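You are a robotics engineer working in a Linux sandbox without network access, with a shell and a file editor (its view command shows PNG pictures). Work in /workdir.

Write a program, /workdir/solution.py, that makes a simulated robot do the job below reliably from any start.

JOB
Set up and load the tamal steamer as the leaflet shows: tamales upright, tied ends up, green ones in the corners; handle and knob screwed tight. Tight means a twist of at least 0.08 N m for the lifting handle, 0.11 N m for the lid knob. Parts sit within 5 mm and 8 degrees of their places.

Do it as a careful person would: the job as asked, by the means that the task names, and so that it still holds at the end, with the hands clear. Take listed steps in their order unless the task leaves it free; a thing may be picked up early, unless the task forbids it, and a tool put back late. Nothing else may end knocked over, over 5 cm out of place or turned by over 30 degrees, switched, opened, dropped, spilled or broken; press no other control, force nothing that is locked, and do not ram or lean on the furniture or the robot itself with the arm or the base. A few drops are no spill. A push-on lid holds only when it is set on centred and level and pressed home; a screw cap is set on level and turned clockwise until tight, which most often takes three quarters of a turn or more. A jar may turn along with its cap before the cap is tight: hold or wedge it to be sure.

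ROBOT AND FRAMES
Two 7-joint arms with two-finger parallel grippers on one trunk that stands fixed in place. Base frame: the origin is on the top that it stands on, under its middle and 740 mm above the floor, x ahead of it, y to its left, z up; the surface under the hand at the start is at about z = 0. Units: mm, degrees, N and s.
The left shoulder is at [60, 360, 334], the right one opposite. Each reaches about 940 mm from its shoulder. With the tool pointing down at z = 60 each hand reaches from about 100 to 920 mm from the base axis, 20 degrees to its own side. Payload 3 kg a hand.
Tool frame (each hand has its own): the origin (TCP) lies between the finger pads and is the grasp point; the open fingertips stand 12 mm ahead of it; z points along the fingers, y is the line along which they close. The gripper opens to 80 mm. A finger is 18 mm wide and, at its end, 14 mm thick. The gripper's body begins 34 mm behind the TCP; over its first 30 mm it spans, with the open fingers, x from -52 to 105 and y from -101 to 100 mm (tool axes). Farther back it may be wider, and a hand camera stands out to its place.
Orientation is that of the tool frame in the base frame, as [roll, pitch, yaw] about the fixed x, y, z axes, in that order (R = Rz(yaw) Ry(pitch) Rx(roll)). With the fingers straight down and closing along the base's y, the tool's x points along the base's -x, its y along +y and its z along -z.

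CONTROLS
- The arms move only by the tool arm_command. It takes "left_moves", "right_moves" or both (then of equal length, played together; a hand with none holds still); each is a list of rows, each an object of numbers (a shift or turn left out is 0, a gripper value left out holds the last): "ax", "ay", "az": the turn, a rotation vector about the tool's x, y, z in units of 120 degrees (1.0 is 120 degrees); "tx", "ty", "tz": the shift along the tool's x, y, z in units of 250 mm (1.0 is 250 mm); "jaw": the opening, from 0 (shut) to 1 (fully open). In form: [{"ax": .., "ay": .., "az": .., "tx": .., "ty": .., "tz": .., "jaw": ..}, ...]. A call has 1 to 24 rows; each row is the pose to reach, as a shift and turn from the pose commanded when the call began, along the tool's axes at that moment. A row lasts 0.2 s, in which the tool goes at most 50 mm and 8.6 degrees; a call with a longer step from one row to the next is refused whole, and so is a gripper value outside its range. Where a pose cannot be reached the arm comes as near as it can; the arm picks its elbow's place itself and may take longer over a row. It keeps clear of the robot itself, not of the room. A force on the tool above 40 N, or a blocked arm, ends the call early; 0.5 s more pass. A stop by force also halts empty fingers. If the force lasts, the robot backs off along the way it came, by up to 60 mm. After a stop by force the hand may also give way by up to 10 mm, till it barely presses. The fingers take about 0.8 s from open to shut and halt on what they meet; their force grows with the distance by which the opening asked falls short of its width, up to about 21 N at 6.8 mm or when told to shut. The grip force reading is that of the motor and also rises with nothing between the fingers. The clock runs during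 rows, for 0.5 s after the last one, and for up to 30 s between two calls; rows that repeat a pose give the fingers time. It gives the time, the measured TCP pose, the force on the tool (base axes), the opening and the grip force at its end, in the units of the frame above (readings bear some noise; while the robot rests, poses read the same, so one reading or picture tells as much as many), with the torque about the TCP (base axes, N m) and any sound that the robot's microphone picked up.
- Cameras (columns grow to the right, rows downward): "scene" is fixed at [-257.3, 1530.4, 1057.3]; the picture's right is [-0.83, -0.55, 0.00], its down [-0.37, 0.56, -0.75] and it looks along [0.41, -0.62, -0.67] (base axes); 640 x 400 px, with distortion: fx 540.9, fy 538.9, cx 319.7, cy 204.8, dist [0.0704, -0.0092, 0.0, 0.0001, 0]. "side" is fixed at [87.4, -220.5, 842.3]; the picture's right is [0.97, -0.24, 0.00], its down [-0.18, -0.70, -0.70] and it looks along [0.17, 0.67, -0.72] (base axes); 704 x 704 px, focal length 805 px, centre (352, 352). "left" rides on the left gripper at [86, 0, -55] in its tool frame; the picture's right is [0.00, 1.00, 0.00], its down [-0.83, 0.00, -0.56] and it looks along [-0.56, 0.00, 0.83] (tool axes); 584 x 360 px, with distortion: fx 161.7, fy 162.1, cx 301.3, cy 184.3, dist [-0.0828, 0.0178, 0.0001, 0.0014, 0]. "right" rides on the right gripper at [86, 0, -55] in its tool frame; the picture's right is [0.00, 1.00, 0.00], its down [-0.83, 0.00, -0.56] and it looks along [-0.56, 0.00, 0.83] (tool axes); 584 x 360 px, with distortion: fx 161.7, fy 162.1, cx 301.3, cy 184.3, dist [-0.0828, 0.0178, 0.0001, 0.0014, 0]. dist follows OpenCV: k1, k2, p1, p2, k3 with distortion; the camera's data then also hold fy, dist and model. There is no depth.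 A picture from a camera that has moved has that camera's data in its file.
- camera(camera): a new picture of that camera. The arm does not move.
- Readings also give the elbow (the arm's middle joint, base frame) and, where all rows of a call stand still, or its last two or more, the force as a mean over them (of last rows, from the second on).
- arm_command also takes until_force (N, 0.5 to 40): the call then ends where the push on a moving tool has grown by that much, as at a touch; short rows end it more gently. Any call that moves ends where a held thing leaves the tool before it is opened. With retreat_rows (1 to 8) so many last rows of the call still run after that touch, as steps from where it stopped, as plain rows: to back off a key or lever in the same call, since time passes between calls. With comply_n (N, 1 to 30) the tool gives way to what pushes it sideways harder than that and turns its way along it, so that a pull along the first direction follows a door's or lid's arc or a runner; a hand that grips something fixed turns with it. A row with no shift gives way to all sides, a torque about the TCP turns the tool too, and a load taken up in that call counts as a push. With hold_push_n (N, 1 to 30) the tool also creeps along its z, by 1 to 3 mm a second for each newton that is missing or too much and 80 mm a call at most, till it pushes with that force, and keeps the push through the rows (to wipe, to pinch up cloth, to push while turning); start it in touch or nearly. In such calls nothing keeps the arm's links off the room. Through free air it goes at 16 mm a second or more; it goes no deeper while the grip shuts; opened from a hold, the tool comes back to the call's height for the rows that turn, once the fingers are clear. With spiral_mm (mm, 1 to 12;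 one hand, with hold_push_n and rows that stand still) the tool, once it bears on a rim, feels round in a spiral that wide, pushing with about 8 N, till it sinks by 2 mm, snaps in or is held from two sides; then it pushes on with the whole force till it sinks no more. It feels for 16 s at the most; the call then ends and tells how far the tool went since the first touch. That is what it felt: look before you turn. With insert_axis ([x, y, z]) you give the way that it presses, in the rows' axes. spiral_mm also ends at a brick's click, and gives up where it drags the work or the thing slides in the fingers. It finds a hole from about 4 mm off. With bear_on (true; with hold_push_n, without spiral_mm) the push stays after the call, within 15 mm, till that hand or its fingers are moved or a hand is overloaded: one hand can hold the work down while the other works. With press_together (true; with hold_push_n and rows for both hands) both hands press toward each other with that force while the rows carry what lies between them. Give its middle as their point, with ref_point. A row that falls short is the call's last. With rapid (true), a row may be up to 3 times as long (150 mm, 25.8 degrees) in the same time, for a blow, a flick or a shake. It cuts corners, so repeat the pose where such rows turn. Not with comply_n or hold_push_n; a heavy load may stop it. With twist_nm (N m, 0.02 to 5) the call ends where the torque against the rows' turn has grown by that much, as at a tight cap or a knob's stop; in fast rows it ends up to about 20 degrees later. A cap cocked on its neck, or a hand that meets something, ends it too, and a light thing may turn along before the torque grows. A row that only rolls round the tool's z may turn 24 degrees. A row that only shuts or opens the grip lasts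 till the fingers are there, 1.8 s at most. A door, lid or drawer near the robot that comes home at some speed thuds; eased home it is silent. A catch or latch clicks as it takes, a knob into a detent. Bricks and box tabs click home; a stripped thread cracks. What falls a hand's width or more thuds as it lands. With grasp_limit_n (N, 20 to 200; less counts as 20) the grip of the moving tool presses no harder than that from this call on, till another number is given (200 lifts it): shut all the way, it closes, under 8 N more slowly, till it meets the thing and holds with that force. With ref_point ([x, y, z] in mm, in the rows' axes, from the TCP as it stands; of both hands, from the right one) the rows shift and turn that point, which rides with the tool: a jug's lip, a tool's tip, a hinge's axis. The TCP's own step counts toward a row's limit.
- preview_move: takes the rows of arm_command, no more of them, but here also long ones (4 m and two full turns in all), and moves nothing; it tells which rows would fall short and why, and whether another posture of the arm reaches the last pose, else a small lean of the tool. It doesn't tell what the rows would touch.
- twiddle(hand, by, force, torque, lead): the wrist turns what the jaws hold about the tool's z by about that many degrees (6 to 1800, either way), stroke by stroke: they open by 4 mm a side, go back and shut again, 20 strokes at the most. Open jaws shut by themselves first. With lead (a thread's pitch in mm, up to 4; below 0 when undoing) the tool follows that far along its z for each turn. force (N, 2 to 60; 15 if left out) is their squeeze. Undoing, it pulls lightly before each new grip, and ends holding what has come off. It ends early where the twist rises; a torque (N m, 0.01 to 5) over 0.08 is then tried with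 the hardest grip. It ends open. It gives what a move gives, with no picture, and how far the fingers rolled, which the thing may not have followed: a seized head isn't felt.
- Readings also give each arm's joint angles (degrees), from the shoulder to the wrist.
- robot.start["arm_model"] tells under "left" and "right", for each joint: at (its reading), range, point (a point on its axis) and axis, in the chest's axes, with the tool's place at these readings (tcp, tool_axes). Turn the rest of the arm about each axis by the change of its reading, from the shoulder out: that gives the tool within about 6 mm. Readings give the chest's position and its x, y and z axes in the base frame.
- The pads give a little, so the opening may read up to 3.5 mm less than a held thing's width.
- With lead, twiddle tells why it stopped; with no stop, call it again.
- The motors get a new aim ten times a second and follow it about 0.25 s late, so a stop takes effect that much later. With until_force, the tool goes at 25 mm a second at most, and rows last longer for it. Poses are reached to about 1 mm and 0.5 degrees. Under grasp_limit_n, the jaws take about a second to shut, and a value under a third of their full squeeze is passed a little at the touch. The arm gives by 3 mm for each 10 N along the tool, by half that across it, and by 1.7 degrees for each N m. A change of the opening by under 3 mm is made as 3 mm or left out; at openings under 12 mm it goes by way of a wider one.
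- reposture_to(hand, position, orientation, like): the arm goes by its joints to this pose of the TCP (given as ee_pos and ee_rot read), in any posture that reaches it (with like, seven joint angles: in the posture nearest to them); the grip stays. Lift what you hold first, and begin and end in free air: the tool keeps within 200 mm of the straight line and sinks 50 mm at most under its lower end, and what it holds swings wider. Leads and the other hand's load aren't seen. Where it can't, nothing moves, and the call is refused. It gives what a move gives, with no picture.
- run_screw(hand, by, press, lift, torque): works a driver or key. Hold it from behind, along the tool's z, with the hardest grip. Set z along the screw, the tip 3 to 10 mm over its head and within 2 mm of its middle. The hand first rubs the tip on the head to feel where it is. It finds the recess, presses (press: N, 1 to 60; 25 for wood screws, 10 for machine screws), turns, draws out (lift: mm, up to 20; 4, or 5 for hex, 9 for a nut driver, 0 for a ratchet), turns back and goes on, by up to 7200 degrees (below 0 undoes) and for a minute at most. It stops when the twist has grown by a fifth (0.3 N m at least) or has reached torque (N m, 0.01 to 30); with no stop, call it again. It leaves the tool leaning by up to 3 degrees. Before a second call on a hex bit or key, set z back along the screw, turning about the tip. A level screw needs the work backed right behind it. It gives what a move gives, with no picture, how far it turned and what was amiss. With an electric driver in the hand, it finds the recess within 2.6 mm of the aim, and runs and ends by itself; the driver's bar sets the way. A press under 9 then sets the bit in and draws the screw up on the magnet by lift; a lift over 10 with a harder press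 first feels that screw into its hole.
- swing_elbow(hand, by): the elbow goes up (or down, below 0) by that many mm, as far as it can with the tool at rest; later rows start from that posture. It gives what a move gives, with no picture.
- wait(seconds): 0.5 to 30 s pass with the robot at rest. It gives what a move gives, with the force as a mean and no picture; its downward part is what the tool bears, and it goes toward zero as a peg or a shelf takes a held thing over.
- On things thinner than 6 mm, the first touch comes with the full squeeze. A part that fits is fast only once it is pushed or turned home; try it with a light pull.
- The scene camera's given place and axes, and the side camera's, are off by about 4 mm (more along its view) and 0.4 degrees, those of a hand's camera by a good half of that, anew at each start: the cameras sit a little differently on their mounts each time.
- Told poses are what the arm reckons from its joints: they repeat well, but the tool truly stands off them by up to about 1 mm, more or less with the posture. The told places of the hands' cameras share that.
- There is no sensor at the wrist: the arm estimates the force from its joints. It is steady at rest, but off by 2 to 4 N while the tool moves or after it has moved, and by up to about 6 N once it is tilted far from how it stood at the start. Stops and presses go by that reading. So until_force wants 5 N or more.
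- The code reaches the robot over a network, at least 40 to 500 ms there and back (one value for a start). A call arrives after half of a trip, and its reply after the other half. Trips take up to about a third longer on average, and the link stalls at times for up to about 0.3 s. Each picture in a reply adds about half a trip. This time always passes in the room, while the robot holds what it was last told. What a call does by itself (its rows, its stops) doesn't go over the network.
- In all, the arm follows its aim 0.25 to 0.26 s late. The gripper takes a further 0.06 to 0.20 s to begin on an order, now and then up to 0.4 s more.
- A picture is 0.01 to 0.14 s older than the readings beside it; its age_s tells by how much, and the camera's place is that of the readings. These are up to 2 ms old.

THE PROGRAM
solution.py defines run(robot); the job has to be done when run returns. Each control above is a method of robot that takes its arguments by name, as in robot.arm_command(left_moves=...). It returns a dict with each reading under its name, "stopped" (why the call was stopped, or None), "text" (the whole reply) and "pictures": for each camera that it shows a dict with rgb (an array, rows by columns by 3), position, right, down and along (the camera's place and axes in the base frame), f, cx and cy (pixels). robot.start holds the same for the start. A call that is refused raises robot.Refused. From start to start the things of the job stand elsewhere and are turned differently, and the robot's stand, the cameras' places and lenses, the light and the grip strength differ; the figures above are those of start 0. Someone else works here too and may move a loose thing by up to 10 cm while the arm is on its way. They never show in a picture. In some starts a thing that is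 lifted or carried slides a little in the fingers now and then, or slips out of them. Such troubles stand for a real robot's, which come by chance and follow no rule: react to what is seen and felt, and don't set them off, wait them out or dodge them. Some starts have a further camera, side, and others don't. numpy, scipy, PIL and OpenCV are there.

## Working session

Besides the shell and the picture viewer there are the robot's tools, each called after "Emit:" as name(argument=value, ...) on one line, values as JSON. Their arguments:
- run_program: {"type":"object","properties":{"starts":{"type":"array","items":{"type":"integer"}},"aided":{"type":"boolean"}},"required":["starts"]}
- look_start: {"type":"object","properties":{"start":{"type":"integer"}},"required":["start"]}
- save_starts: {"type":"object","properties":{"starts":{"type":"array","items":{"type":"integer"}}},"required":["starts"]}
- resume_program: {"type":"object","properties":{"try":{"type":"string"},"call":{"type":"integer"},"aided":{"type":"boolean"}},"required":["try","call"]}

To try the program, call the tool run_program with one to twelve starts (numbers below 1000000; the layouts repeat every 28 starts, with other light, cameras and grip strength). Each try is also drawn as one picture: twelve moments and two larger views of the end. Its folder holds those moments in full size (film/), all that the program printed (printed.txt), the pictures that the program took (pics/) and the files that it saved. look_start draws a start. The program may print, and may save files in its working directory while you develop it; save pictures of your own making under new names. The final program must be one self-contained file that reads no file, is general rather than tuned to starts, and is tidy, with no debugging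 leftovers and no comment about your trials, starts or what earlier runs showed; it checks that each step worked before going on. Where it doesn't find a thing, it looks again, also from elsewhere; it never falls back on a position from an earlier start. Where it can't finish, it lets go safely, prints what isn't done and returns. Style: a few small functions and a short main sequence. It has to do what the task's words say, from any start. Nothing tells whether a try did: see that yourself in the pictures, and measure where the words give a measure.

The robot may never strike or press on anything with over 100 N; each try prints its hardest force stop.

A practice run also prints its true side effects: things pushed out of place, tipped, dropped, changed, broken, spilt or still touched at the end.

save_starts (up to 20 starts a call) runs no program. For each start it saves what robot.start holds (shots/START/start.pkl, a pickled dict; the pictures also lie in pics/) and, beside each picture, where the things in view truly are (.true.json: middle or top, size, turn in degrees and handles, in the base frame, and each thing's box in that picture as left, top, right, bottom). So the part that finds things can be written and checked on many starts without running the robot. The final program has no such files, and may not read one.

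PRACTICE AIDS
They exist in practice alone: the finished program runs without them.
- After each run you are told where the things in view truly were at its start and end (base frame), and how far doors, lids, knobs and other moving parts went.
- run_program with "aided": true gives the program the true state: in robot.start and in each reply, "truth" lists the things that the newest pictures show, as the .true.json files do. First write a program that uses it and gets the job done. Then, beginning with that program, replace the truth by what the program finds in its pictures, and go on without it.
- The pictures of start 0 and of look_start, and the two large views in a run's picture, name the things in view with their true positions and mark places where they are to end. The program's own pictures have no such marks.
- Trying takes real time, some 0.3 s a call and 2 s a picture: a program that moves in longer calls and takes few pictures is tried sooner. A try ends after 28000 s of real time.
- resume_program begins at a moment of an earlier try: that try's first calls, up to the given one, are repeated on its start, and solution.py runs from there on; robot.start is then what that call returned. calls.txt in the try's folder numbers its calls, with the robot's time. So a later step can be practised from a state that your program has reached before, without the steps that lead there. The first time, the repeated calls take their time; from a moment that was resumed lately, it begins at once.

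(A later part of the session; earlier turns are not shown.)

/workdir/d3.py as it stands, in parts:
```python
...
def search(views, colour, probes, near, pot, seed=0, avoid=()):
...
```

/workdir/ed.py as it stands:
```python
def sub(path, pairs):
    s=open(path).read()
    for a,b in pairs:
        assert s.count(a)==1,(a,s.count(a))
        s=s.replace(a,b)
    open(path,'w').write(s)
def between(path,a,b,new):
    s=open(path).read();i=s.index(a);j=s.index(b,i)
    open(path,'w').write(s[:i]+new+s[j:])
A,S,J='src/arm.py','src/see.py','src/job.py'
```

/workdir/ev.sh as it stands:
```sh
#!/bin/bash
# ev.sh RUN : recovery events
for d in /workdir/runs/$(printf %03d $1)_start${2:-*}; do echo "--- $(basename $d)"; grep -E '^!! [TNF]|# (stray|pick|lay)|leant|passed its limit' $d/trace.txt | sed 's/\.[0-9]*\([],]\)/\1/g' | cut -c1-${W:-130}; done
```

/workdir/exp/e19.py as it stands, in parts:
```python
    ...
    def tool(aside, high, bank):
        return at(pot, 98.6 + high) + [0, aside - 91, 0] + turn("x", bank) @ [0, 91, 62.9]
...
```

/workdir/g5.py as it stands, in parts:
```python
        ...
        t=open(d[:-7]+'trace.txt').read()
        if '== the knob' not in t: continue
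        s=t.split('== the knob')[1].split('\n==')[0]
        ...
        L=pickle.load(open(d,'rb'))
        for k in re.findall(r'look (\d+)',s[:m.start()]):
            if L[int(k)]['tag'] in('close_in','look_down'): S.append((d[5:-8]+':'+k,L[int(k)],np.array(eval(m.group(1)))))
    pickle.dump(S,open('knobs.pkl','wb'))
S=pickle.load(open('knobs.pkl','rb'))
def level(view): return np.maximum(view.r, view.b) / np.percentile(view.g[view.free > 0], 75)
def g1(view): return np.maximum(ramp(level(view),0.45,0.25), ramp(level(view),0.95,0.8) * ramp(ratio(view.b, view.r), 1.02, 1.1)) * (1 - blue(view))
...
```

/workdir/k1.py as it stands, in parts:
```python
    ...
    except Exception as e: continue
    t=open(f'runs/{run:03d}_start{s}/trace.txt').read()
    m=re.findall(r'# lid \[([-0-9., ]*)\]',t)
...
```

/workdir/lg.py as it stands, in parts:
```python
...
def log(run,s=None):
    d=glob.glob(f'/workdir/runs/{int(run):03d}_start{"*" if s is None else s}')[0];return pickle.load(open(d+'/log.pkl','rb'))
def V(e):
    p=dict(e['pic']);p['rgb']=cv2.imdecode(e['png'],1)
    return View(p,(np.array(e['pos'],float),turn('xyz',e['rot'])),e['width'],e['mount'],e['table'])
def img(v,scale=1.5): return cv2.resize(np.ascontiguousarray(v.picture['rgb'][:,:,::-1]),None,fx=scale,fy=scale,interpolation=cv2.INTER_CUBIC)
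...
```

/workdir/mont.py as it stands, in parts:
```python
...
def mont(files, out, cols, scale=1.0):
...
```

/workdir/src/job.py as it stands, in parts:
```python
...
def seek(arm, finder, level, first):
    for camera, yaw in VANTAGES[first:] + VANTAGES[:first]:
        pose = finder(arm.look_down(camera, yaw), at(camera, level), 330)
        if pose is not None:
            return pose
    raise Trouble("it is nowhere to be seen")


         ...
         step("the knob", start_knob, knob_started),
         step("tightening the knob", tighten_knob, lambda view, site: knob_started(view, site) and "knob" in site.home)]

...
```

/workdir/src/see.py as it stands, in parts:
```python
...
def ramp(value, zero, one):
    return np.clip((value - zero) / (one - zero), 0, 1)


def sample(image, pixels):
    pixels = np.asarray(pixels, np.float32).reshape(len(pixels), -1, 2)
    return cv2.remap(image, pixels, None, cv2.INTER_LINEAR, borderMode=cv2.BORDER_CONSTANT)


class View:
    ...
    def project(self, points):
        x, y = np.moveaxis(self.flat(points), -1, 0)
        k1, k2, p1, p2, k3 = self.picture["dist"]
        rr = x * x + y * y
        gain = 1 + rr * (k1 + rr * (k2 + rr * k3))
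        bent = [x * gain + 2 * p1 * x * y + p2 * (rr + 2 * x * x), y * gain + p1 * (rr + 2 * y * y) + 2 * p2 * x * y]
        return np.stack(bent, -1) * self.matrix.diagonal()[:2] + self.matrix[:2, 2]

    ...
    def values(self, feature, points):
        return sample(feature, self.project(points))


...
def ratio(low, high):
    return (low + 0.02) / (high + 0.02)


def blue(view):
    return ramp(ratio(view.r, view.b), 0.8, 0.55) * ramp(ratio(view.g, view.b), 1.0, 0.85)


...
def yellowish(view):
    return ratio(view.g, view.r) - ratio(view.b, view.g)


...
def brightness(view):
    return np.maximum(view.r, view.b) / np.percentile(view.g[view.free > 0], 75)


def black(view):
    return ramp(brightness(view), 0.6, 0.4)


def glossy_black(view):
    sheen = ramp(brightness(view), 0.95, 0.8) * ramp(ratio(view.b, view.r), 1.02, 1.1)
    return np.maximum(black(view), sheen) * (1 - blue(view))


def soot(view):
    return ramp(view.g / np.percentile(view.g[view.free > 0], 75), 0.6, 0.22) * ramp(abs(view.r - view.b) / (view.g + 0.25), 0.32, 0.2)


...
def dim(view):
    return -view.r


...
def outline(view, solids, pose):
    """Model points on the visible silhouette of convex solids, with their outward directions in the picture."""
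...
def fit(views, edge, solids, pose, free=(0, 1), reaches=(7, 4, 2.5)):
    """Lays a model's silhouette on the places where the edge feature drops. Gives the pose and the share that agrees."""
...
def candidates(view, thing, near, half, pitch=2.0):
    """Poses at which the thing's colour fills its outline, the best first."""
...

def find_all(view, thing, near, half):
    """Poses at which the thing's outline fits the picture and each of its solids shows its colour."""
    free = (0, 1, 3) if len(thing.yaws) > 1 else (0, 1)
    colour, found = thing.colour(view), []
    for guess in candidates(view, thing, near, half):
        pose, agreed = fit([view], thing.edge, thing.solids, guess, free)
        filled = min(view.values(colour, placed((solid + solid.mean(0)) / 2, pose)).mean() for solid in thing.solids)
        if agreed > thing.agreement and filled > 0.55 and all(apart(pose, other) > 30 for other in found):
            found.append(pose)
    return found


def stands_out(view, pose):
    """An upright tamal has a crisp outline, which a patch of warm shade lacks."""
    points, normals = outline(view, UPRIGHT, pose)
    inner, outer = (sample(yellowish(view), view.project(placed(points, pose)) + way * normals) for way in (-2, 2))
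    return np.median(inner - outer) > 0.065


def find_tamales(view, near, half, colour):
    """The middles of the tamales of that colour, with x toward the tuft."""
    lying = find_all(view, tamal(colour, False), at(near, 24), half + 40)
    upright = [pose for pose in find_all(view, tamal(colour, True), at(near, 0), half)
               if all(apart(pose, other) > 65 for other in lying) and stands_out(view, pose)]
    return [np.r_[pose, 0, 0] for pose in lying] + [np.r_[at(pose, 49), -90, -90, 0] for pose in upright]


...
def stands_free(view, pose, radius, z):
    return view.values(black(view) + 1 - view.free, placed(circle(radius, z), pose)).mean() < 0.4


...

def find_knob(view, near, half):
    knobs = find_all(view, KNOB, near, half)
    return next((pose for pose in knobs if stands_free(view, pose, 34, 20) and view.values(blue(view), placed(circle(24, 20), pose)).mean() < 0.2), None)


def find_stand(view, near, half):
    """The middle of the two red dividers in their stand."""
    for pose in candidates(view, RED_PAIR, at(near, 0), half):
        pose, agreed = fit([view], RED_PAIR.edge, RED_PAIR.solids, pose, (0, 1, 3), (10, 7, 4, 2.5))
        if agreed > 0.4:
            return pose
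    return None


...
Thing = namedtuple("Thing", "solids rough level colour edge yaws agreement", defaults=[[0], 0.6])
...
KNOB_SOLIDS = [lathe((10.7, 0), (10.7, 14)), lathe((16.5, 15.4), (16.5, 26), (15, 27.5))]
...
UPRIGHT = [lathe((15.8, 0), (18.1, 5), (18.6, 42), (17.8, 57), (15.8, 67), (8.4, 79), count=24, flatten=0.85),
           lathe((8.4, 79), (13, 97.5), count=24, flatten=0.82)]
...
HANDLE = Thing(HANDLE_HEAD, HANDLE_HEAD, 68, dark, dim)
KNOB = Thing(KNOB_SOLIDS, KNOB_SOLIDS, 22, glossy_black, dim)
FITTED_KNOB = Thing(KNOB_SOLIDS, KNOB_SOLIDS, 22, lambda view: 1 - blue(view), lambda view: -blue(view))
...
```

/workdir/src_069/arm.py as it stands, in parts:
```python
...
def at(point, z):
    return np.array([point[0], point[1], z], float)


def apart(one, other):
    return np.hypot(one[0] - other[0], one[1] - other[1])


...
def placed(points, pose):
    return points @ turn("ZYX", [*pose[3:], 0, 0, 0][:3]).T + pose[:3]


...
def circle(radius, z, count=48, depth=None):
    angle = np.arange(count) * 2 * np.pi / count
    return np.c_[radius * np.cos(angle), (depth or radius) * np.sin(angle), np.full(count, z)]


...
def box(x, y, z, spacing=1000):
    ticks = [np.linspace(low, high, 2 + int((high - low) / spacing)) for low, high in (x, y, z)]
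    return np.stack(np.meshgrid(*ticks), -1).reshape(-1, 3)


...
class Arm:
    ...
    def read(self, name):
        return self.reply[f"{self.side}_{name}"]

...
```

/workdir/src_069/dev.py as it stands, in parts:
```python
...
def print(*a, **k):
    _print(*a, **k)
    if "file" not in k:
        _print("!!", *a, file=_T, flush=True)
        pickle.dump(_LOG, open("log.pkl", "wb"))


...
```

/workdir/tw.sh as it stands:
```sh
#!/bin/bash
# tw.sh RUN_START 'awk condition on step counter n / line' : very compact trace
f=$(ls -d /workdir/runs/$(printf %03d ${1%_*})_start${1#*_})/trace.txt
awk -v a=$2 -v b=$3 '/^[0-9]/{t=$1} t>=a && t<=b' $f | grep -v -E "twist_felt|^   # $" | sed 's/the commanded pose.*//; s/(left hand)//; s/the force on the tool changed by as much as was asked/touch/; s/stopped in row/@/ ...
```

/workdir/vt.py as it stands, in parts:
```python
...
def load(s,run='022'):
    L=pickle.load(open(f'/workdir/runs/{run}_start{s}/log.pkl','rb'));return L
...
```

View /workdir/v/a.png

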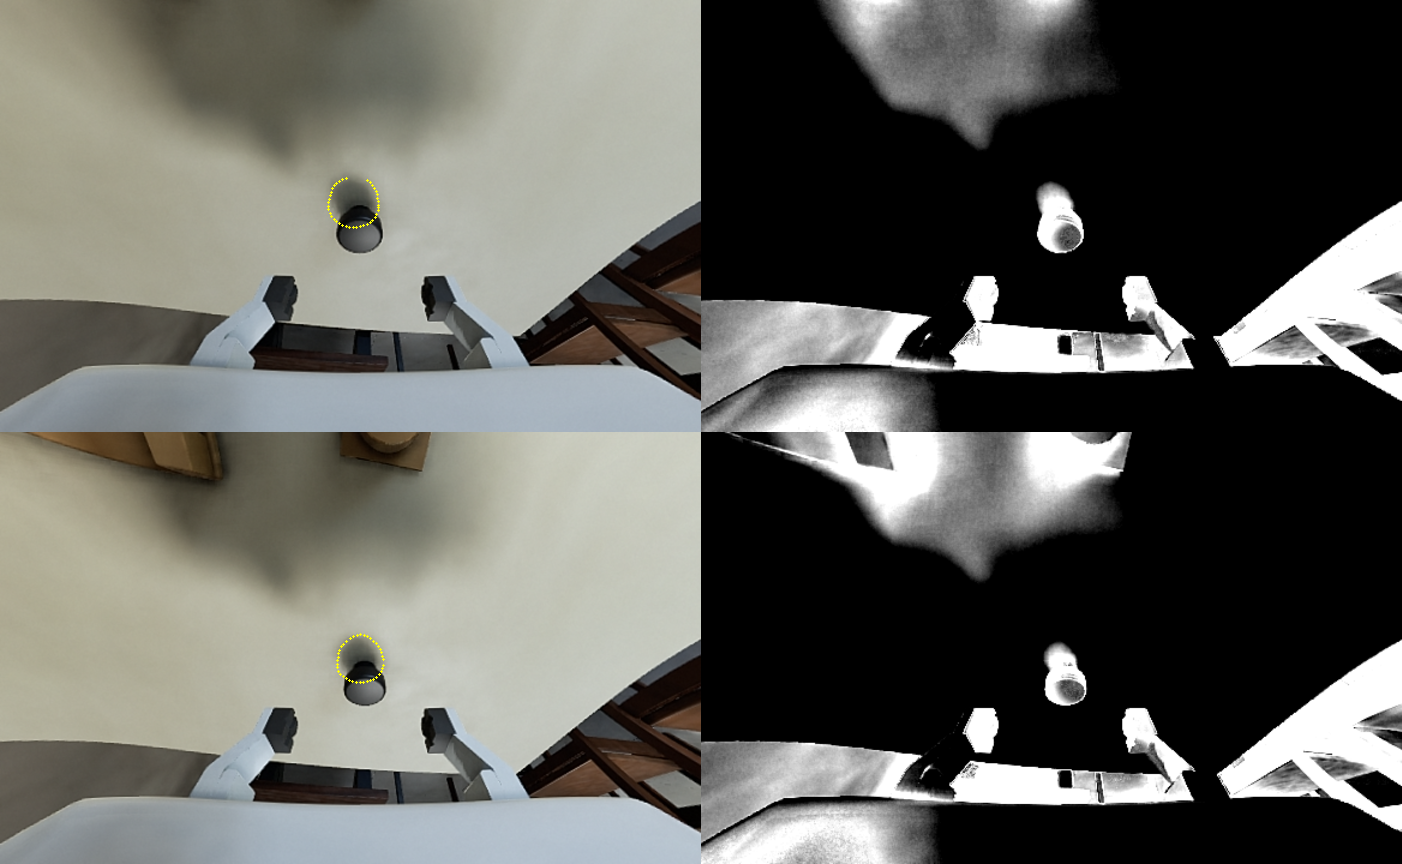

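```bash
cd /workdir; cat > k3.py <<'EOF'
from lg import *
import re,os
out=[]
for d in sorted(glob.glob('runs/0[3-7]*_start*')):
    if not os.path.exists(d+'/log.pkl') or int(d[5:8])<40: continue
    t=open(d+'/trace.txt').read()
    if '== the knob' not in t: continue
    try: L=pickle.load(open(d+'/log.pkl','rb'))
    except Exception: continue
    t=t[t.index('== the knob'):]
    for m in re.finditer(r'look (\d+)\n   # close (.*)\n',t):
        k=int(m[1])
        if k<len(L): out.append((d[5:],k,L[k],eval(m[2])))
    m=re.search(r'look (\d+)\n(?:\d.*\n)*   look \d+\n   # close (\[.*)\n',t)
    if m and int(m[1])<len(L): out.append((d[5:],-int(m[1]),L[int(m[1])],eval(m[2])))
pickle.dump(out,open('knobs2.pkl','wb'));print(len(out))
EOF
python3 k3.py; cat > k4.py <<'EOF'
from lg import *
def crispest(view, feature, solids, pose, half=27):
    points, normals = outline(view, solids, pose)
    shifts = box((-half, half), (-half, half), (0, 0), 1.5)
    pixels = view.project(placed(points, pose) + shifts[:, None])
    drop = sample(feature, pixels - 1.5 * normals) - sample(feature, pixels + 1.5 * normals)
    s=np.percentile(drop,30,axis=1)
    return pose + np.r_[shifts[np.argmax(s)], 0],s.max()
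D=pickle.load(open('knobs2.pkl','rb'))
for n,k,e,p in D:
    if p is None: print(n,k,None);continue
    v=V(e);p=np.array(p);c=sorted(candidates(v,KNOB,p,110),key=lambda c:apart(c,p))
    if not c: print(n,k,'nocand');continue
    q,s=crispest(v,dim(v),KNOB_SOLIDS,c[0]);f,ag=fit([v],dim,KNOB_SOLIDS,q)
    if apart(f,p)>(1 if k>0 else 5) or s<0.15: print(n,k,round(apart(c[0],p),1),(f-p)[:2],round(s,2),round(ag,2))
EOF
python3 k4.py
```

```text
188
040_start1 87 None
046_start69 106 24.0 [-1.66 22.74] 0.5 1.0
046_start69 107 30.1 [-2.64 26.59] 0.53 1.0
048_start73 103 None
048_start73 104 26.7 [-7.29 26.96] 0.44 1.0
048_start73 105 None
059_start100 146 None
059_start100 147 None
059_start104 104 10.0 [ 0.24 19.42] 0.36 0.95
059_start104 105 10.0 [-0.18 24.58] 0.39 0.91
059_start104 106 None
059_start104 107 None
059_start104 108 None
059_start104 125 None
059_start104 126 6.0 [ 0.09 -0.21] 0.13 0.56
059_start104 128 None
059_start104 -103 18.0 [-0.07 18.38] 0.63 1.0
063_start13 116 None
063_start13 117 None
070_start124 113 6.3 [-7.16 23.21] 0.5 1.0
070_start124 114 6.3 [-7.06 24.97] 0.58 1.0
070_start124 123 6.3 [-7.51 22.38] 0.54 1.0
070_start124 124 6.3 [-6.87 25.31] 0.58 1.0
070_start124 133 None
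070_start124 134 6.3 [-5.55 24.19] 0.57 1.0
070_start124 135 2.8 [-6.18 24.77] 0.57 1.0
070_start124 141 6.3 [-6.82 21.91] 0.55 1.0
070_start124 142 6.3 [-6.79 25.19] 0.54 1.0
070_start124 151 6.3 [-7.55 23.14] 0.44 1.0
070_start124 152 6.3 [-6.46 25.78] 0.63 1.0
070_start127 107 None
070_start127 108 None
```

```bash
cd /workdir; cat > /tmp/p.py <<'EOF'
from ed import *
sub(S,[('''def find_all(view, thing, near, half):
''','''def crispest(view, thing, pose):
    """The place near the pose where the outline lies on sharp edges all round, which a shadow's doesn't."""
    points, normals = outline(view, thing.solids, pose)
    shifts = box((-27, 27), (-27, 27), (0, 0), 1.5)
    pixels, feature = view.project(placed(points, pose) + shifts[:, None]), thing.edge(view)
    if len(points) < 20:
        return pose
    drop = sample(feature, pixels - 1.5 * normals) - sample(feature, pixels + 1.5 * normals)
    return pose + np.r_[shifts[np.argmax(np.percentile(drop, 30, axis=1))], 0]


def find_all(view, thing, near, half):
'''),
('pose, agreed = fit([view], thing.edge, thing.solids, guess, free)','pose, agreed = fit([view], thing.edge, thing.solids, crispest(view, thing, guess) if thing is KNOB else guess, free)')])
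EOF
PYTHONPATH=. python3 /tmp/p.py; cat > k5.py <<'EOF'
from lg import *
D=pickle.load(open('knobs2.pkl','rb'));ims=[]
for n,k,e,p in D:
    v=V(e)
    near=at(v.tool[0]+v.tool[1][:,2]*60,0) if k>0 else at(v.place,0)
    f=find_knob(v,near,110 if k>0 else 330)
    if f is None or p is None or apart(f,p)>(1 if k>0 else 5):
        print(n,k,f,p)
        if f is None and k>0: ims.append(img(v,.75))
mont(ims[:9],'v/a.png',3)
EOF
python3 k5.py
```

```text
040_start1 87 None None
046_start69 106 [128.75 916.55   0.     0.  ] [130.41, 893.82, 0.0, 0.0]
046_start69 107 [128.26 916.28   0.     0.  ] [130.9, 889.68, 0.0, 0.0]
048_start73 103 [134.65 663.31   0.     0.  ] None
048_start73 104 [134.76 663.36   0.     0.  ] [142.05, 636.4, 0.0, 0.0]
048_start73 105 [134.87 663.09   0.     0.  ] None
059_start100 146 [208.72 953.05   0.     0.  ] None
059_start100 147 [208.44 952.9    0.     0.  ] None
059_start104 104 [180.59 716.27   0.     0.  ] [180.35, 696.84, 0.0, 0.0]
059_start104 105 [180.75 716.04   0.     0.  ] [180.93, 691.46, 0.0, 0.0]
059_start104 106 [180.99 716.22   0.     0.  ] None
059_start104 107 [180.96 716.09   0.     0.  ] None
059_start104 108 [180.69 715.9    0.     0.  ] None
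059_start104 125 [180.38 716.22   0.     0.  ] None
059_start104 126 [180.31 715.91   0.     0.  ] [194.9, 761.67, 0.0, 0.0]
059_start104 128 [180.92 716.38   0.     0.  ] None
059_start104 -103 [180.28 715.22   0.     0.  ] [180.35, 696.84, 0.0, 0.0]
063_start13 116 None None
063_start13 117 None None
070_start124 113 [183.33 943.43   0.     0.  ] [190.49, 920.22, 0.0, 0.0]
070_start124 114 None [190.45, 918.69, 0.0, 0.0]
070_start124 123 [185.35 944.98   0.     0.  ] [192.86, 922.6, 0.0, 0.0]
070_start124 124 [185.45 945.29   0.     0.  ] [192.32, 919.98, 0.0, 0.0]
070_start124 133 [187.13 948.53   0.     0.  ] None
070_start124 134 [187.05 948.78   0.     0.  ] [192.6, 924.59, 0.0, 0.0]
070_start124 135 [187.44 948.59   0.     0.  ] [193.62, 923.82, 0.0, 0.0]
070_start124 141 [188.15 950.4    0.     0.  ] [194.97, 928.5, 0.0, 0.0]
070_start124 142 [188.2  950.63   0.     0.  ] [194.99, 925.44, 0.0, 0.0]
070_start124 151 [189.9  952.35   0.     0.  ] [197.45, 929.21, 0.0, 0.0]
070_start124 152 None [196.43, 926.32, 0.0, 0.0]
070_start127 107 None None
070_start127 108 None None
```

View /workdir/v/a.png

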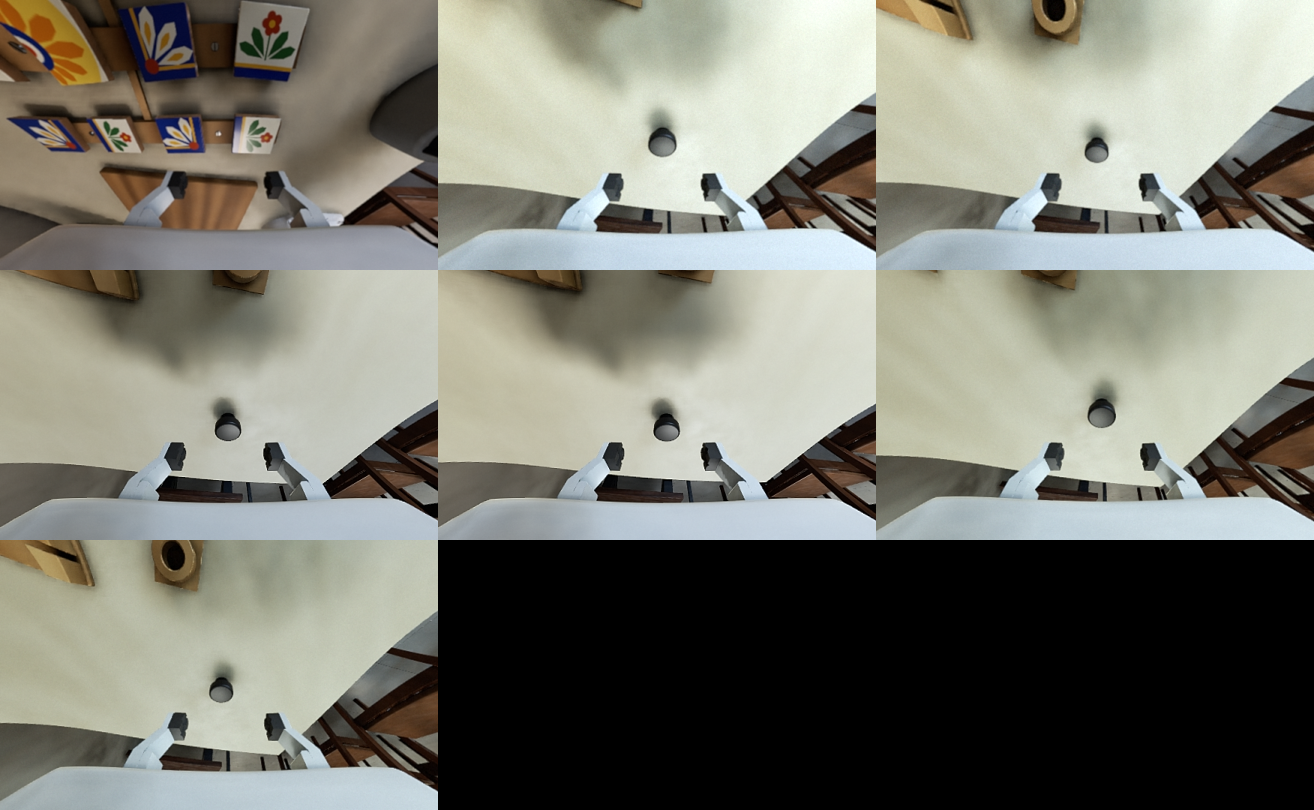

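```bash
cd /workdir; cat > /tmp/p.py <<'EOF'
from ed import *
between(S,'def glossy_black(view):','def soot(view):','''def glossy_black(view):
    around = cv2.morphologyEx(cv2.blur(view.g, (3, 3)), cv2.MORPH_CLOSE, np.ones((55, 55)))
    sheen = np.maximum(ramp(view.g / around, 0.85, 0.72), ramp(brightness(view), 0.95, 0.8) * ramp(ratio(view.b, view.r), 1.02, 1.1))
    return np.maximum(black(view), sheen * ramp(ratio(view.b, view.r), 0.8, 0.9)) * (1 - blue(view))


''')
EOF
PYTHONPATH=. python3 /tmp/p.py; python3 k5.py 2>&1 | grep -v "^070_start124\|^059_start104\|^048_start73\|^046_start69"; python3 k5.py 2>&1 | grep -c "None \["; cat > k6.py <<'EOF'
# all vantage-like pictures late in full runs: knobs found, against the known knob place
from lg import *
import re,os
for run in (68,70):
  for d in sorted(glob.glob(f'runs/0{run}_start*')):
    t=open(d+'/trace.txt').read()
    if '== the knob' not in t: continue
    L=pickle.load(open(d+'/log.pkl','rb'));t=t[t.index('== the knob'):]
    p=np.array(eval(re.search(r'# close (\[.*)\n',t)[1]));res=[]
    for k,e in enumerate(L[:140]):
        if e['tag']=='look_down' and e['pos'][2]>250 and e['step'] not in('the knob','tightening the knob') and (k<14 or k>95):
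            v=V(e);f=find_knob(v,at(v.place,0),330)
            if f is not None: res.append('ok' if apart(f,p)<12 else (k,f[:2].round().tolist()))
    print(d[5:],res.count('ok'),[r for r in res if r!='ok'])
EOF
python3 k6.py
```

```text
040_start1 87 None None
059_start100 146 [208.72 953.03   0.     0.  ] None
059_start100 147 [208.44 952.89   0.     0.  ] None
063_start13 116 [128.79 918.85   0.     0.  ] None
063_start13 117 [128.83 918.58   0.     0.  ] None
070_start127 107 [121.73 911.99   0.     0.  ] None
070_start127 108 [121.35 912.28   0.     0.  ] None
070_start130 -103 [-24.5  404.97   0.     0.  ] [130.53, 643.41, 0.0, 0.0]
0
068_start112 0 [(0, [174.0, 775.0]), (8, [176.0, 776.0]), (11, [176.0, 776.0]), (96, [269.0, 349.0])]
068_start113 0 [(0, [177.0, 779.0]), (8, [180.0, 777.0]), (11, [181.0, 777.0])]
068_start114 0 [(0, [676.0, 642.0]), (8, [178.0, 776.0]), (11, [178.0, 776.0])]
068_start115 0 [(0, [173.0, 779.0]), (8, [176.0, 778.0]), (11, [176.0, 778.0])]
068_start116 0 [(0, [174.0, 773.0]), (8, [178.0, 775.0]), (12, [177.0, 775.0])]
068_start117 0 [(0, [175.0, 780.0]), (8, [176.0, 779.0]), (9, [355.0, 365.0])]
068_start118 0 [(0, [181.0, 777.0]), (8, [180.0, 777.0]), (13, [180.0, 777.0]), (102, [348.0, 289.0]), (110, [372.0, 353.0]), (118, [188.0, 231.0]), (126, [229.0, 291.0])]
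068_start119 0 [(0, [176.0, 779.0]), (8, [176.0, 777.0]), (11, [175.0, 778.0]), (98, [649.0, 664.0])]
068_start120 0 [(0, [171.0, 778.0]), (8, [174.0, 778.0]), (12, [174.0, 778.0]), (101, [242.0, 309.0]), (112, [616.0, 663.0])]
068_start121 0 [(0, [180.0, 776.0]), (8, [179.0, 777.0]), (11, [178.0, 777.0])]
068_start122 0 [(0, [175.0, 781.0]), (8, [177.0, 776.0]), (12, [178.0, 776.0])]
070_start124 0 [(0, [178.0, 779.0]), (8, [179.0, 780.0]), (11, [179.0, 780.0])]
070_start125 0 [(0, [172.0, 777.0]), (8, [176.0, 777.0]), (11, [176.0, 777.0])]
070_start126 0 [(0, [175.0, 780.0]), (8, [175.0, 779.0]), (11, [176.0, 779.0]), (101, [313.0, 46.0])]
070_start127 0 [(0, [175.0, 778.0]), (8, [176.0, 777.0]), (11, [176.0, 778.0])]
070_start128 0 [(0, [176.0, 778.0]), (8, [176.0, 777.0]), (11, [176.0, 777.0])]
070_start129 0 [(0, [174.0, 781.0]), (8, [177.0, 776.0]), (11, [177.0, 776.0]), (103, [211.0, 770.0])]
070_start130 0 [(0, [177.0, 780.0]), (8, [177.0, 778.0]), (11, [177.0, 778.0])]
070_start131 2 [(8, [175.0, 836.0]), (11, [175.0, 836.0])]
070_start132 2 [(8, [176.0, 779.0]), (11, [176.0, 779.0])]
070_start133 0 [(0, [171.0, 776.0]), (8, [176.0, 777.0]), (12, [176.0, 777.0]), (104, [616.0, 650.0])]
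070_start134 0 [(0, [179.0, 780.0]), (8, [179.0, 776.0]), (12, [179.0, 776.0])]
```

```bash
cd /workdir; cat > k7.py <<'EOF'
from lg import *
import re,os
def stats(v,f):
    pts,n=outline(v,KNOB_SOLIDS,f);px=v.project(placed(pts,f))
    i,o=(sample(v.r,px+w*n)[:,0] for w in(-1.5,2))
    q=np.percentile(ratio(i,o),[50,75,90])
    top=placed(circle(8,27),f)
    return np.r_[q,fit([v],dim,KNOB_SOLIDS,f)[1],v.values(ratio(v.b,v.r),top).mean(),v.values(ratio(v.g,v.r),top).mean()]
def allk(v,near,half):
    return [p for p in find_all(v,KNOB,near,half) if stands_free(v,p,34,20) and v.values(blue(v),placed(circle(24,20),p)).mean()<0.2]
T=[]
for n,k,e,p in pickle.load(open('knobs2.pkl','rb')):
    v=V(e);near=at(v.tool[0]+v.tool[1][:,2]*60,0) if k>0 else at(v.place,0)
    for f in allk(v,near,110 if k>0 else 330):
        if apart(f,near)<40 and k>0 or p is not None and apart(f,p)<30: T.append(np.r_[k>0,stats(v,f)])
        else: print('false',n,k,f[:2].round(),stats(v,f))
T=np.array(T)
for c in (0,1): print(c,(T[:,0]==c).sum(),'\n',np.percentile(T[T[:,0]==c,1:],[0,5,50,95,100],axis=0))
for r,s,k in [(68,112,96),(68,114,0),(68,117,9),(68,118,102),(68,118,110),(68,118,118),(68,118,126),(68,119,98),(68,120,101),(68,120,112),(70,126,101),(70,129,103),(70,133,104)]:
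    v=V(log(r,s)[k])
    for f in allk(v,at(v.place,0),330): print(r,s,k,f[:2].round(),stats(v,f))
EOF
python3 k7.py
```

```text
false 045_start0 -110 [130. 383.] [0.91 1.02 1.07 0.55 0.91 0.95]
false 045_start27 -111 [-30. 402.] [0.89 0.92 1.09 0.72 1.12 1.03]
false 046_start57 -105 [-20. 403.] [0.92 0.97 1.   0.56 1.11 1.03]
false 046_start67 -98 [-23. 405.] [0.92 1.   1.1  0.7  1.14 1.03]
false 046_start70 -101 [-23. 404.] [0.82 0.91 1.   0.59 1.08 1.02]
false 046_start70 -101 [305. 801.] [0.94 1.   1.02 0.65 0.41 0.7 ]
false 046_start71 -102 [133. 382.] [0.91 0.94 0.99 0.62 1.02 0.97]
false 048_start73 105 [135. 663.] [0.18 0.36 0.56 1.   1.06 1.01]
false 048_start75 -105 [-30. 401.] [0.85 0.97 1.16 0.7  1.09 1.02]
false 059_start103 -110 [387. 742.] [0.87 0.92 0.96 0.85 0.48 0.75]
false 059_start103 -110 [ -4. 406.] [0.9  0.96 1.1  0.7  1.08 1.03]
false 059_start104 107 [181. 716.] [0.2  0.48 0.9  0.94 1.07 1.  ]
false 063_start0 -123 [208. 768.] [0.45 0.73 1.03 0.59 0.42 0.7 ]
false 063_start13 -114 [122. 364.] [0.92 0.94 1.01 0.68 0.9  0.95]
false 068_start112 -112 [130. 382.] [0.91 0.94 1.02 0.65 0.93 0.97]
false 068_start113 118 [192. 765.] [0.86 0.88 0.91 0.75 0.42 0.71]
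false 068_start115 -117 [-29. 404.] [0.92 0.98 1.11 0.69 1.11 1.03]
false 068_start118 -166 [-26. 403.] [0.88 0.99 1.21 0.73 1.1  1.02]
false 068_start119 -1642 [206. 766.] [0.55 0.79 1.06 0.62 0.51 0.75]
false 068_start119 -1642 [129. 368.] [0.86 0.96 1.03 0.66 0.88 0.93]
false 068_start120 -124 [129. 384.] [0.89 0.97 1.02 0.61 0.94 0.96]
false 068_start121 -109 [123. 359.] [0.91 0.94 0.99 0.61 0.89 0.93]
false 070_start124 -111 [132. 379.] [0.92 0.94 1.02 0.64 0.9  0.96]
false 070_start125 -103 [205. 765.] [0.54 0.83 1.03 0.74 0.49 0.75]
false 070_start129 -108 [207. 765.] [0.46 0.62 0.97 0.73 0.43 0.7 ]
false 070_start130 -103 [-24. 405.] [0.9  0.96 0.99 0.65 1.14 1.04]
false 070_start131 -103 [204. 815.] [0.48 0.82 1.04 0.72 0.52 0.75]
false 070_start131 -103 [127. 371.] [0.9  1.   1.04 0.62 0.93 0.95]
false 070_start132 -103 [124. 362.] [0.92 1.   1.06 0.5  0.95 0.98]
0 57 
 [[0.13 0.16 0.19 1.   0.99 0.96]
 [0.14 0.17 0.2  1.   1.01 0.97]
 [0.19 0.23 0.26 1.   1.12 1.03]
 [0.3  0.33 0.36 1.   1.26 1.08]
 [0.3  0.36 0.41 1.   1.3  1.1 ]]
1 128 
 [[0.1  0.17 0.24 0.9  0.91 0.91]
 [0.17 0.22 0.26 0.94 1.01 0.98]
 [0.24 0.33 0.41 1.   1.07 1.01]
 [0.34 0.48 0.78 1.   1.19 1.04]
 [0.38 0.61 1.02 1.   1.34 1.14]]
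68 112 96 [269. 349.] [0.74 0.78 0.98 0.71 0.36 0.71]
68 112 96 [224. 341.] [0.75 0.79 0.87 0.72 0.41 0.73]
68 114 0 [676. 642.] [0.77 0.93 1.26 0.7  0.82 0.87]
68 114 0 [180. 779.] [0.6  0.62 0.65 1.   0.78 0.96]
68 114 0 [301. 786.] [0.37 0.57 0.64 0.68 0.32 0.45]
68 117 9 [355. 365.] [0.62 0.79 0.93 0.76 0.8  1.42]
68 117 9 [317. 227.] [0.6  0.72 0.78 0.86 0.78 1.44]
68 117 9 [339. 297.] [0.65 0.75 0.8  0.8  0.79 1.42]
68 118 102 [348. 289.] [0.71 0.78 0.87 0.83 0.8  1.25]
68 118 102 [319. 221.] [0.64 0.83 0.93 0.71 0.79 1.28]
68 118 102 [373. 352.] [0.77 0.87 1.11 0.8  0.83 1.23]
68 118 110 [372. 353.] [0.73 0.8  0.84 0.9  0.85 1.2 ]
68 118 118 [188. 231.] [0.69 0.8  1.08 0.64 0.35 0.66]
68 118 118 [372. 353.] [0.74 0.87 0.9  0.87 0.84 1.2 ]
68 118 126 [229. 291.] [0.67 0.86 0.93 0.71 0.45 0.68]
68 118 126 [187. 230.] [0.63 0.75 0.98 0.61 0.31 0.63]
68 119 98 [649. 664.] [0.72 0.87 1.   0.58 1.19 0.99]
68 120 101 [242. 309.] [0.75 0.77 0.79 0.69 0.35 0.69]
68 120 101 [280. 322.] [0.74 0.81 1.16 0.64 0.33 0.67]
68 120 101 [468. 376.] [0.85 0.91 0.94 0.7  0.74 0.92]
68 120 112 [616. 663.] [0.94 0.98 1.02 0.91 1.11 1.04]
70 126 101 [313.  46.] [0.8  1.   1.27 0.69 1.11 0.9 ]
70 129 103 [211. 770.] [0.52 0.64 0.96 0.72 0.43 0.72]
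70 133 104 [616. 650.] [0.92 0.97 1.   0.78 1.19 1.08]
```

```bash
cd /workdir; cat > /tmp/p.py <<'EOF'
from ed import *
between(S,'def stands_out(view, pose):','def find_tamales(','''def crispness(view, feature, solids, pose):
    """How much the feature drops across the outline; a patch of shade has no sharp one."""
    points, normals = outline(view, solids, pose)
    inner, outer = (sample(feature, view.project(placed(points, pose)) + way * normals) for way in (-2, 2))
    return np.median(inner - outer)


''')
between(S,'def find_knob(view, near, half):','def find_stand(','''def find_knob(view, near, half):
    for pose in find_all(view, KNOB, near, half):
        on_lid = view.values(blue(view), placed(circle(24, 20), pose)).mean() > 0.2
        if crispness(view, -np.log(view.r + 0.02), KNOB_SOLIDS, pose) > 0.55 and stands_free(view, pose, 34, 20) and not on_lid:
            return pose
    return None


''')
sub(S,[('and stands_out(view, pose)]','and crispness(view, yellowish(view), UPRIGHT, pose) > 0.065]'),
('KNOB = Thing(KNOB_SOLIDS, KNOB_SOLIDS, 22, glossy_black, dim)','KNOB = Thing(KNOB_SOLIDS, KNOB_SOLIDS, 22, glossy_black, dim, agreement=0.8)'),
('''    shifts = box((-27, 27), (-27, 27), (0, 0), 1.5)
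    pixels, feature = view.project(placed(points, pose) + shifts[:, None]), thing.edge(view)
    if len(points) < 20:
        return pose
''','''    if len(points) < 20:
        return pose
    shifts = box((-27, 27), (-27, 27), (0, 0), 1.5)
    pixels, feature = view.project(placed(points, pose) + shifts[:, None]), thing.edge(view)
''')])
EOF
PYTHONPATH=. python3 /tmp/p.py; python3 k5.py 2>&1 | grep -v "^070_start124\|^059_start104\|^048_start73\|^046_start69"; python3 k5.py 2>&1 | grep -c "None \["; ./ev.sh 70 135; ./ev.sh 70 129; awk '/^== a green/{n++} n>=4' runs/070_start135/trace.txt | grep -E "^(==|!!|   )" | head -40
```

```text
040_start1 87 None None
059_start100 146 [208.72 953.03   0.     0.  ] None
059_start100 147 [208.44 952.89   0.     0.  ] None
063_start13 116 [128.79 918.85   0.     0.  ] None
063_start13 117 [128.83 918.58   0.     0.  ] None
070_start127 107 [121.73 911.99   0.     0.  ] None
070_start127 108 [121.35 912.28   0.     0.  ] None
0
--- 070_start135
!! Trouble with a red divider: it slipped out of the fingers.
!! Trouble with a green tamal: it slipped out of the fingers.
!! Trouble with a green tamal: the hand has no room at the tamal.
!! Trouble with a green tamal: the hand has no room at the tamal.
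!! Trouble with a green tamal: the hand has no room at the tamal.
!! Trouble with a green tamal: the hand has no room at the tamal.
!! Trouble with a green tamal: the hand has no room at the tamal.
!! Not done: a green tamal, a corn tamal, a corn tamal, a corn tamal, a corn tamal, the lid, the knob, tightening the knob
--- 070_start129
!! Trouble with a silver divider: it does not go into its place.
!! The steamer is set up and loaded.
== a green tamal {'colour': 'green', 'cell': (45.5, -45.5), 'axis': 0}
   look 59
   look 60
   # close [418.85, 357.82, 24.0, -18.88, 0.0, 0.0]
   look 61
   # survey [419.65, 357.56, 29.55, -18.83, 1.67, 0.0]
   # way (np.float64(-18.83438351055394), 30) 3
   # pinch 17.2 19.9 14.8
   look 62
   # plumb -56.0
   look 63
   # close [523.87, 88.18, 49.0, -90.0, -90.0, 0.0]
   look 64
   # close [523.87, 87.84, 49.0, -90.0, -90.0, 0.0]
   look 65
   # survey [524.28, 87.98, 48.37, -90.0, -90.0, 0.0]
   # way (np.float64(-90.0), 30) 0
   # pinch 17.2 20.4 15.9
!! Trouble with a green tamal: it slipped out of the fingers.
   # 
   look 66
   # pot [309.31, 570.09, 0.0, -3.09]
   # tuft 0.0
   look 67
   look 68
   # close [289.34, 456.51, 24.0, 164.78, 0.0, 0.0]
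   look 69
   # survey [288.91, 456.62, 16.94, 164.92, 0.67, 0.0]
   # way None 2
!! Trouble with a green tamal: the hand has no room at the tamal.
   # 
   look 70
   # pot [310.17, 569.74, 0.0, -3.14]
   # tuft 0.0
   look 71
   look 72
   # close [289.26, 456.52, 24.0, 164.71, 0.0, 0.0]
   look 73
   # survey [288.83, 456.76, 16.74, 165.05, 0.03, 0.0]
   # way None 2
```

View /workdir/runs/070_start135/film.png

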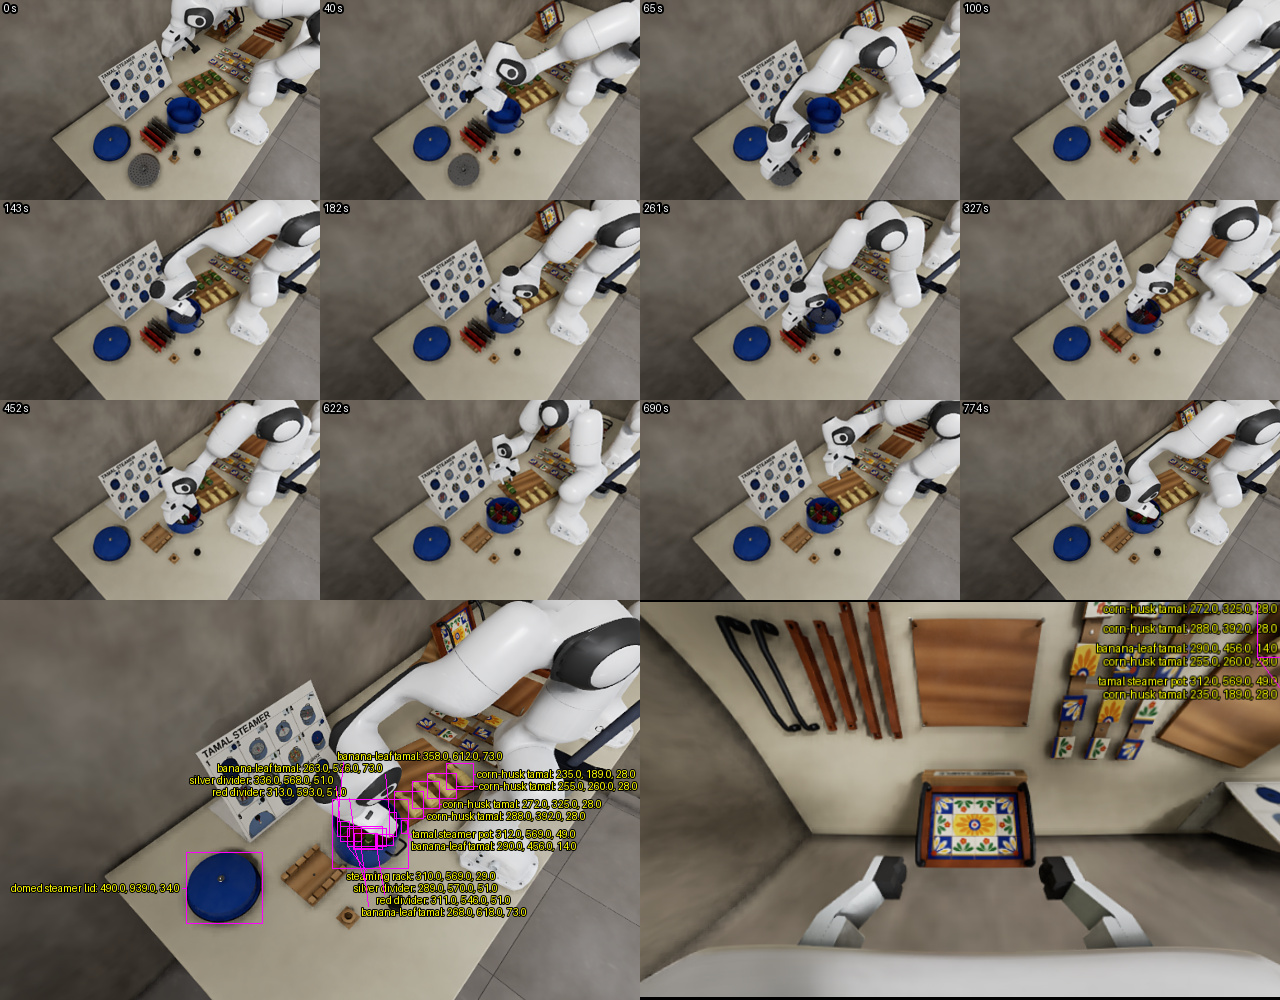

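```bash
cd /workdir; python3 lg.py 70_135 66 67 68 69; W=150 Q=1 ./tw.sh 70_135 690 722 | head -30
```

```text
690 l recover n3 333,384,234.4 y0 l30 F -0,-0,-0.3 w 80.0 0.1 q -10,-21,6,154,0,77,-4
693 l travel n13 294,608,209.9 y90 l34 F 0,-0,-0.8 w 80.0 0.0 q -37,-8,-19,146,17,71,25
694 l travel n1 294,608,175.9 y90 l34 F 0,0,-1.0 w 80.0 0.1 q -36,-3,-19,147,19,66,22
   look 70
   # pot [310, 569, 0, -3]
   # tuft 0.0
696 l travel n1 294,607,210.3 y90 l34 F 1,-0,-1.7 w 80.0 0.1 q -37,-8,-19,146,17,71,25
699 l travel n12 519,259,266.3 y-0 l34 F 1,0,0.8 w 80.0 0.0 q -2,12,13,111,4,90,10
   look 71
702 l travel n8 332,454,139.7 y-0 l30 F 1,-0,-0.3 w 80.0 0.0 q -15,-6,0,156,-9,59,-9
   look 72
   # close [289, 456, 24, 164, 0, 0]
704 l survey n2 333,383,139.6 y-0 l30 F 0,0,0.9 w 80.0 0.0 q -9,-7,5,158,-2,59,-3
   look 73
   # survey [288, 456, 16, 165, 0, 0]
   # way None 2
!! Trouble with a green tamal: the hand has no room at the tamal.
707 l jaws n1 333,383,139.7 y-0 l30 F 0,-0,0.6 w 80.0 0.1 q -9,-7,5,158,-2,59,-3
708 l recover n3 333,383,235.6 y-0 l30 F 1,-1,0.0 w 80.0 0.1 q -10,-21,7,154,0,77,-5
712 l travel n13 315,596,209.2 y90 l34 F 0,-1,0.1 w 80.0 0.0 q -36,-7,-17,146,19,71,27
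712 l travel n1 314,596,176.7 y90 l34 F 1,-2,-0.4 w 80.0 0.1 q -35,-3,-17,146,21,66,24
   look 74
   # pot [309, 569, 0, -3]
   # tuft 0.0
714 l travel n1 315,596,210.0 y90 l34 F 1,-1,-0.7 w 80.0 0.1 q -36,-8,-17,146,19,70,27
717 l travel n12 520,259,265.8 y-0 l34 F 0,-0,0.4 w 80.0 0.1 q -2,12,13,112,3,90,10
   look 75
720 l travel n8 332,454,139.9 y0 l30 F 0,-1,1.3 w 80.0 0.0 q -16,-6,0,156,-9,59,-9
   look 76
   # close [289, 456, 24, 165, 0, 0]
```

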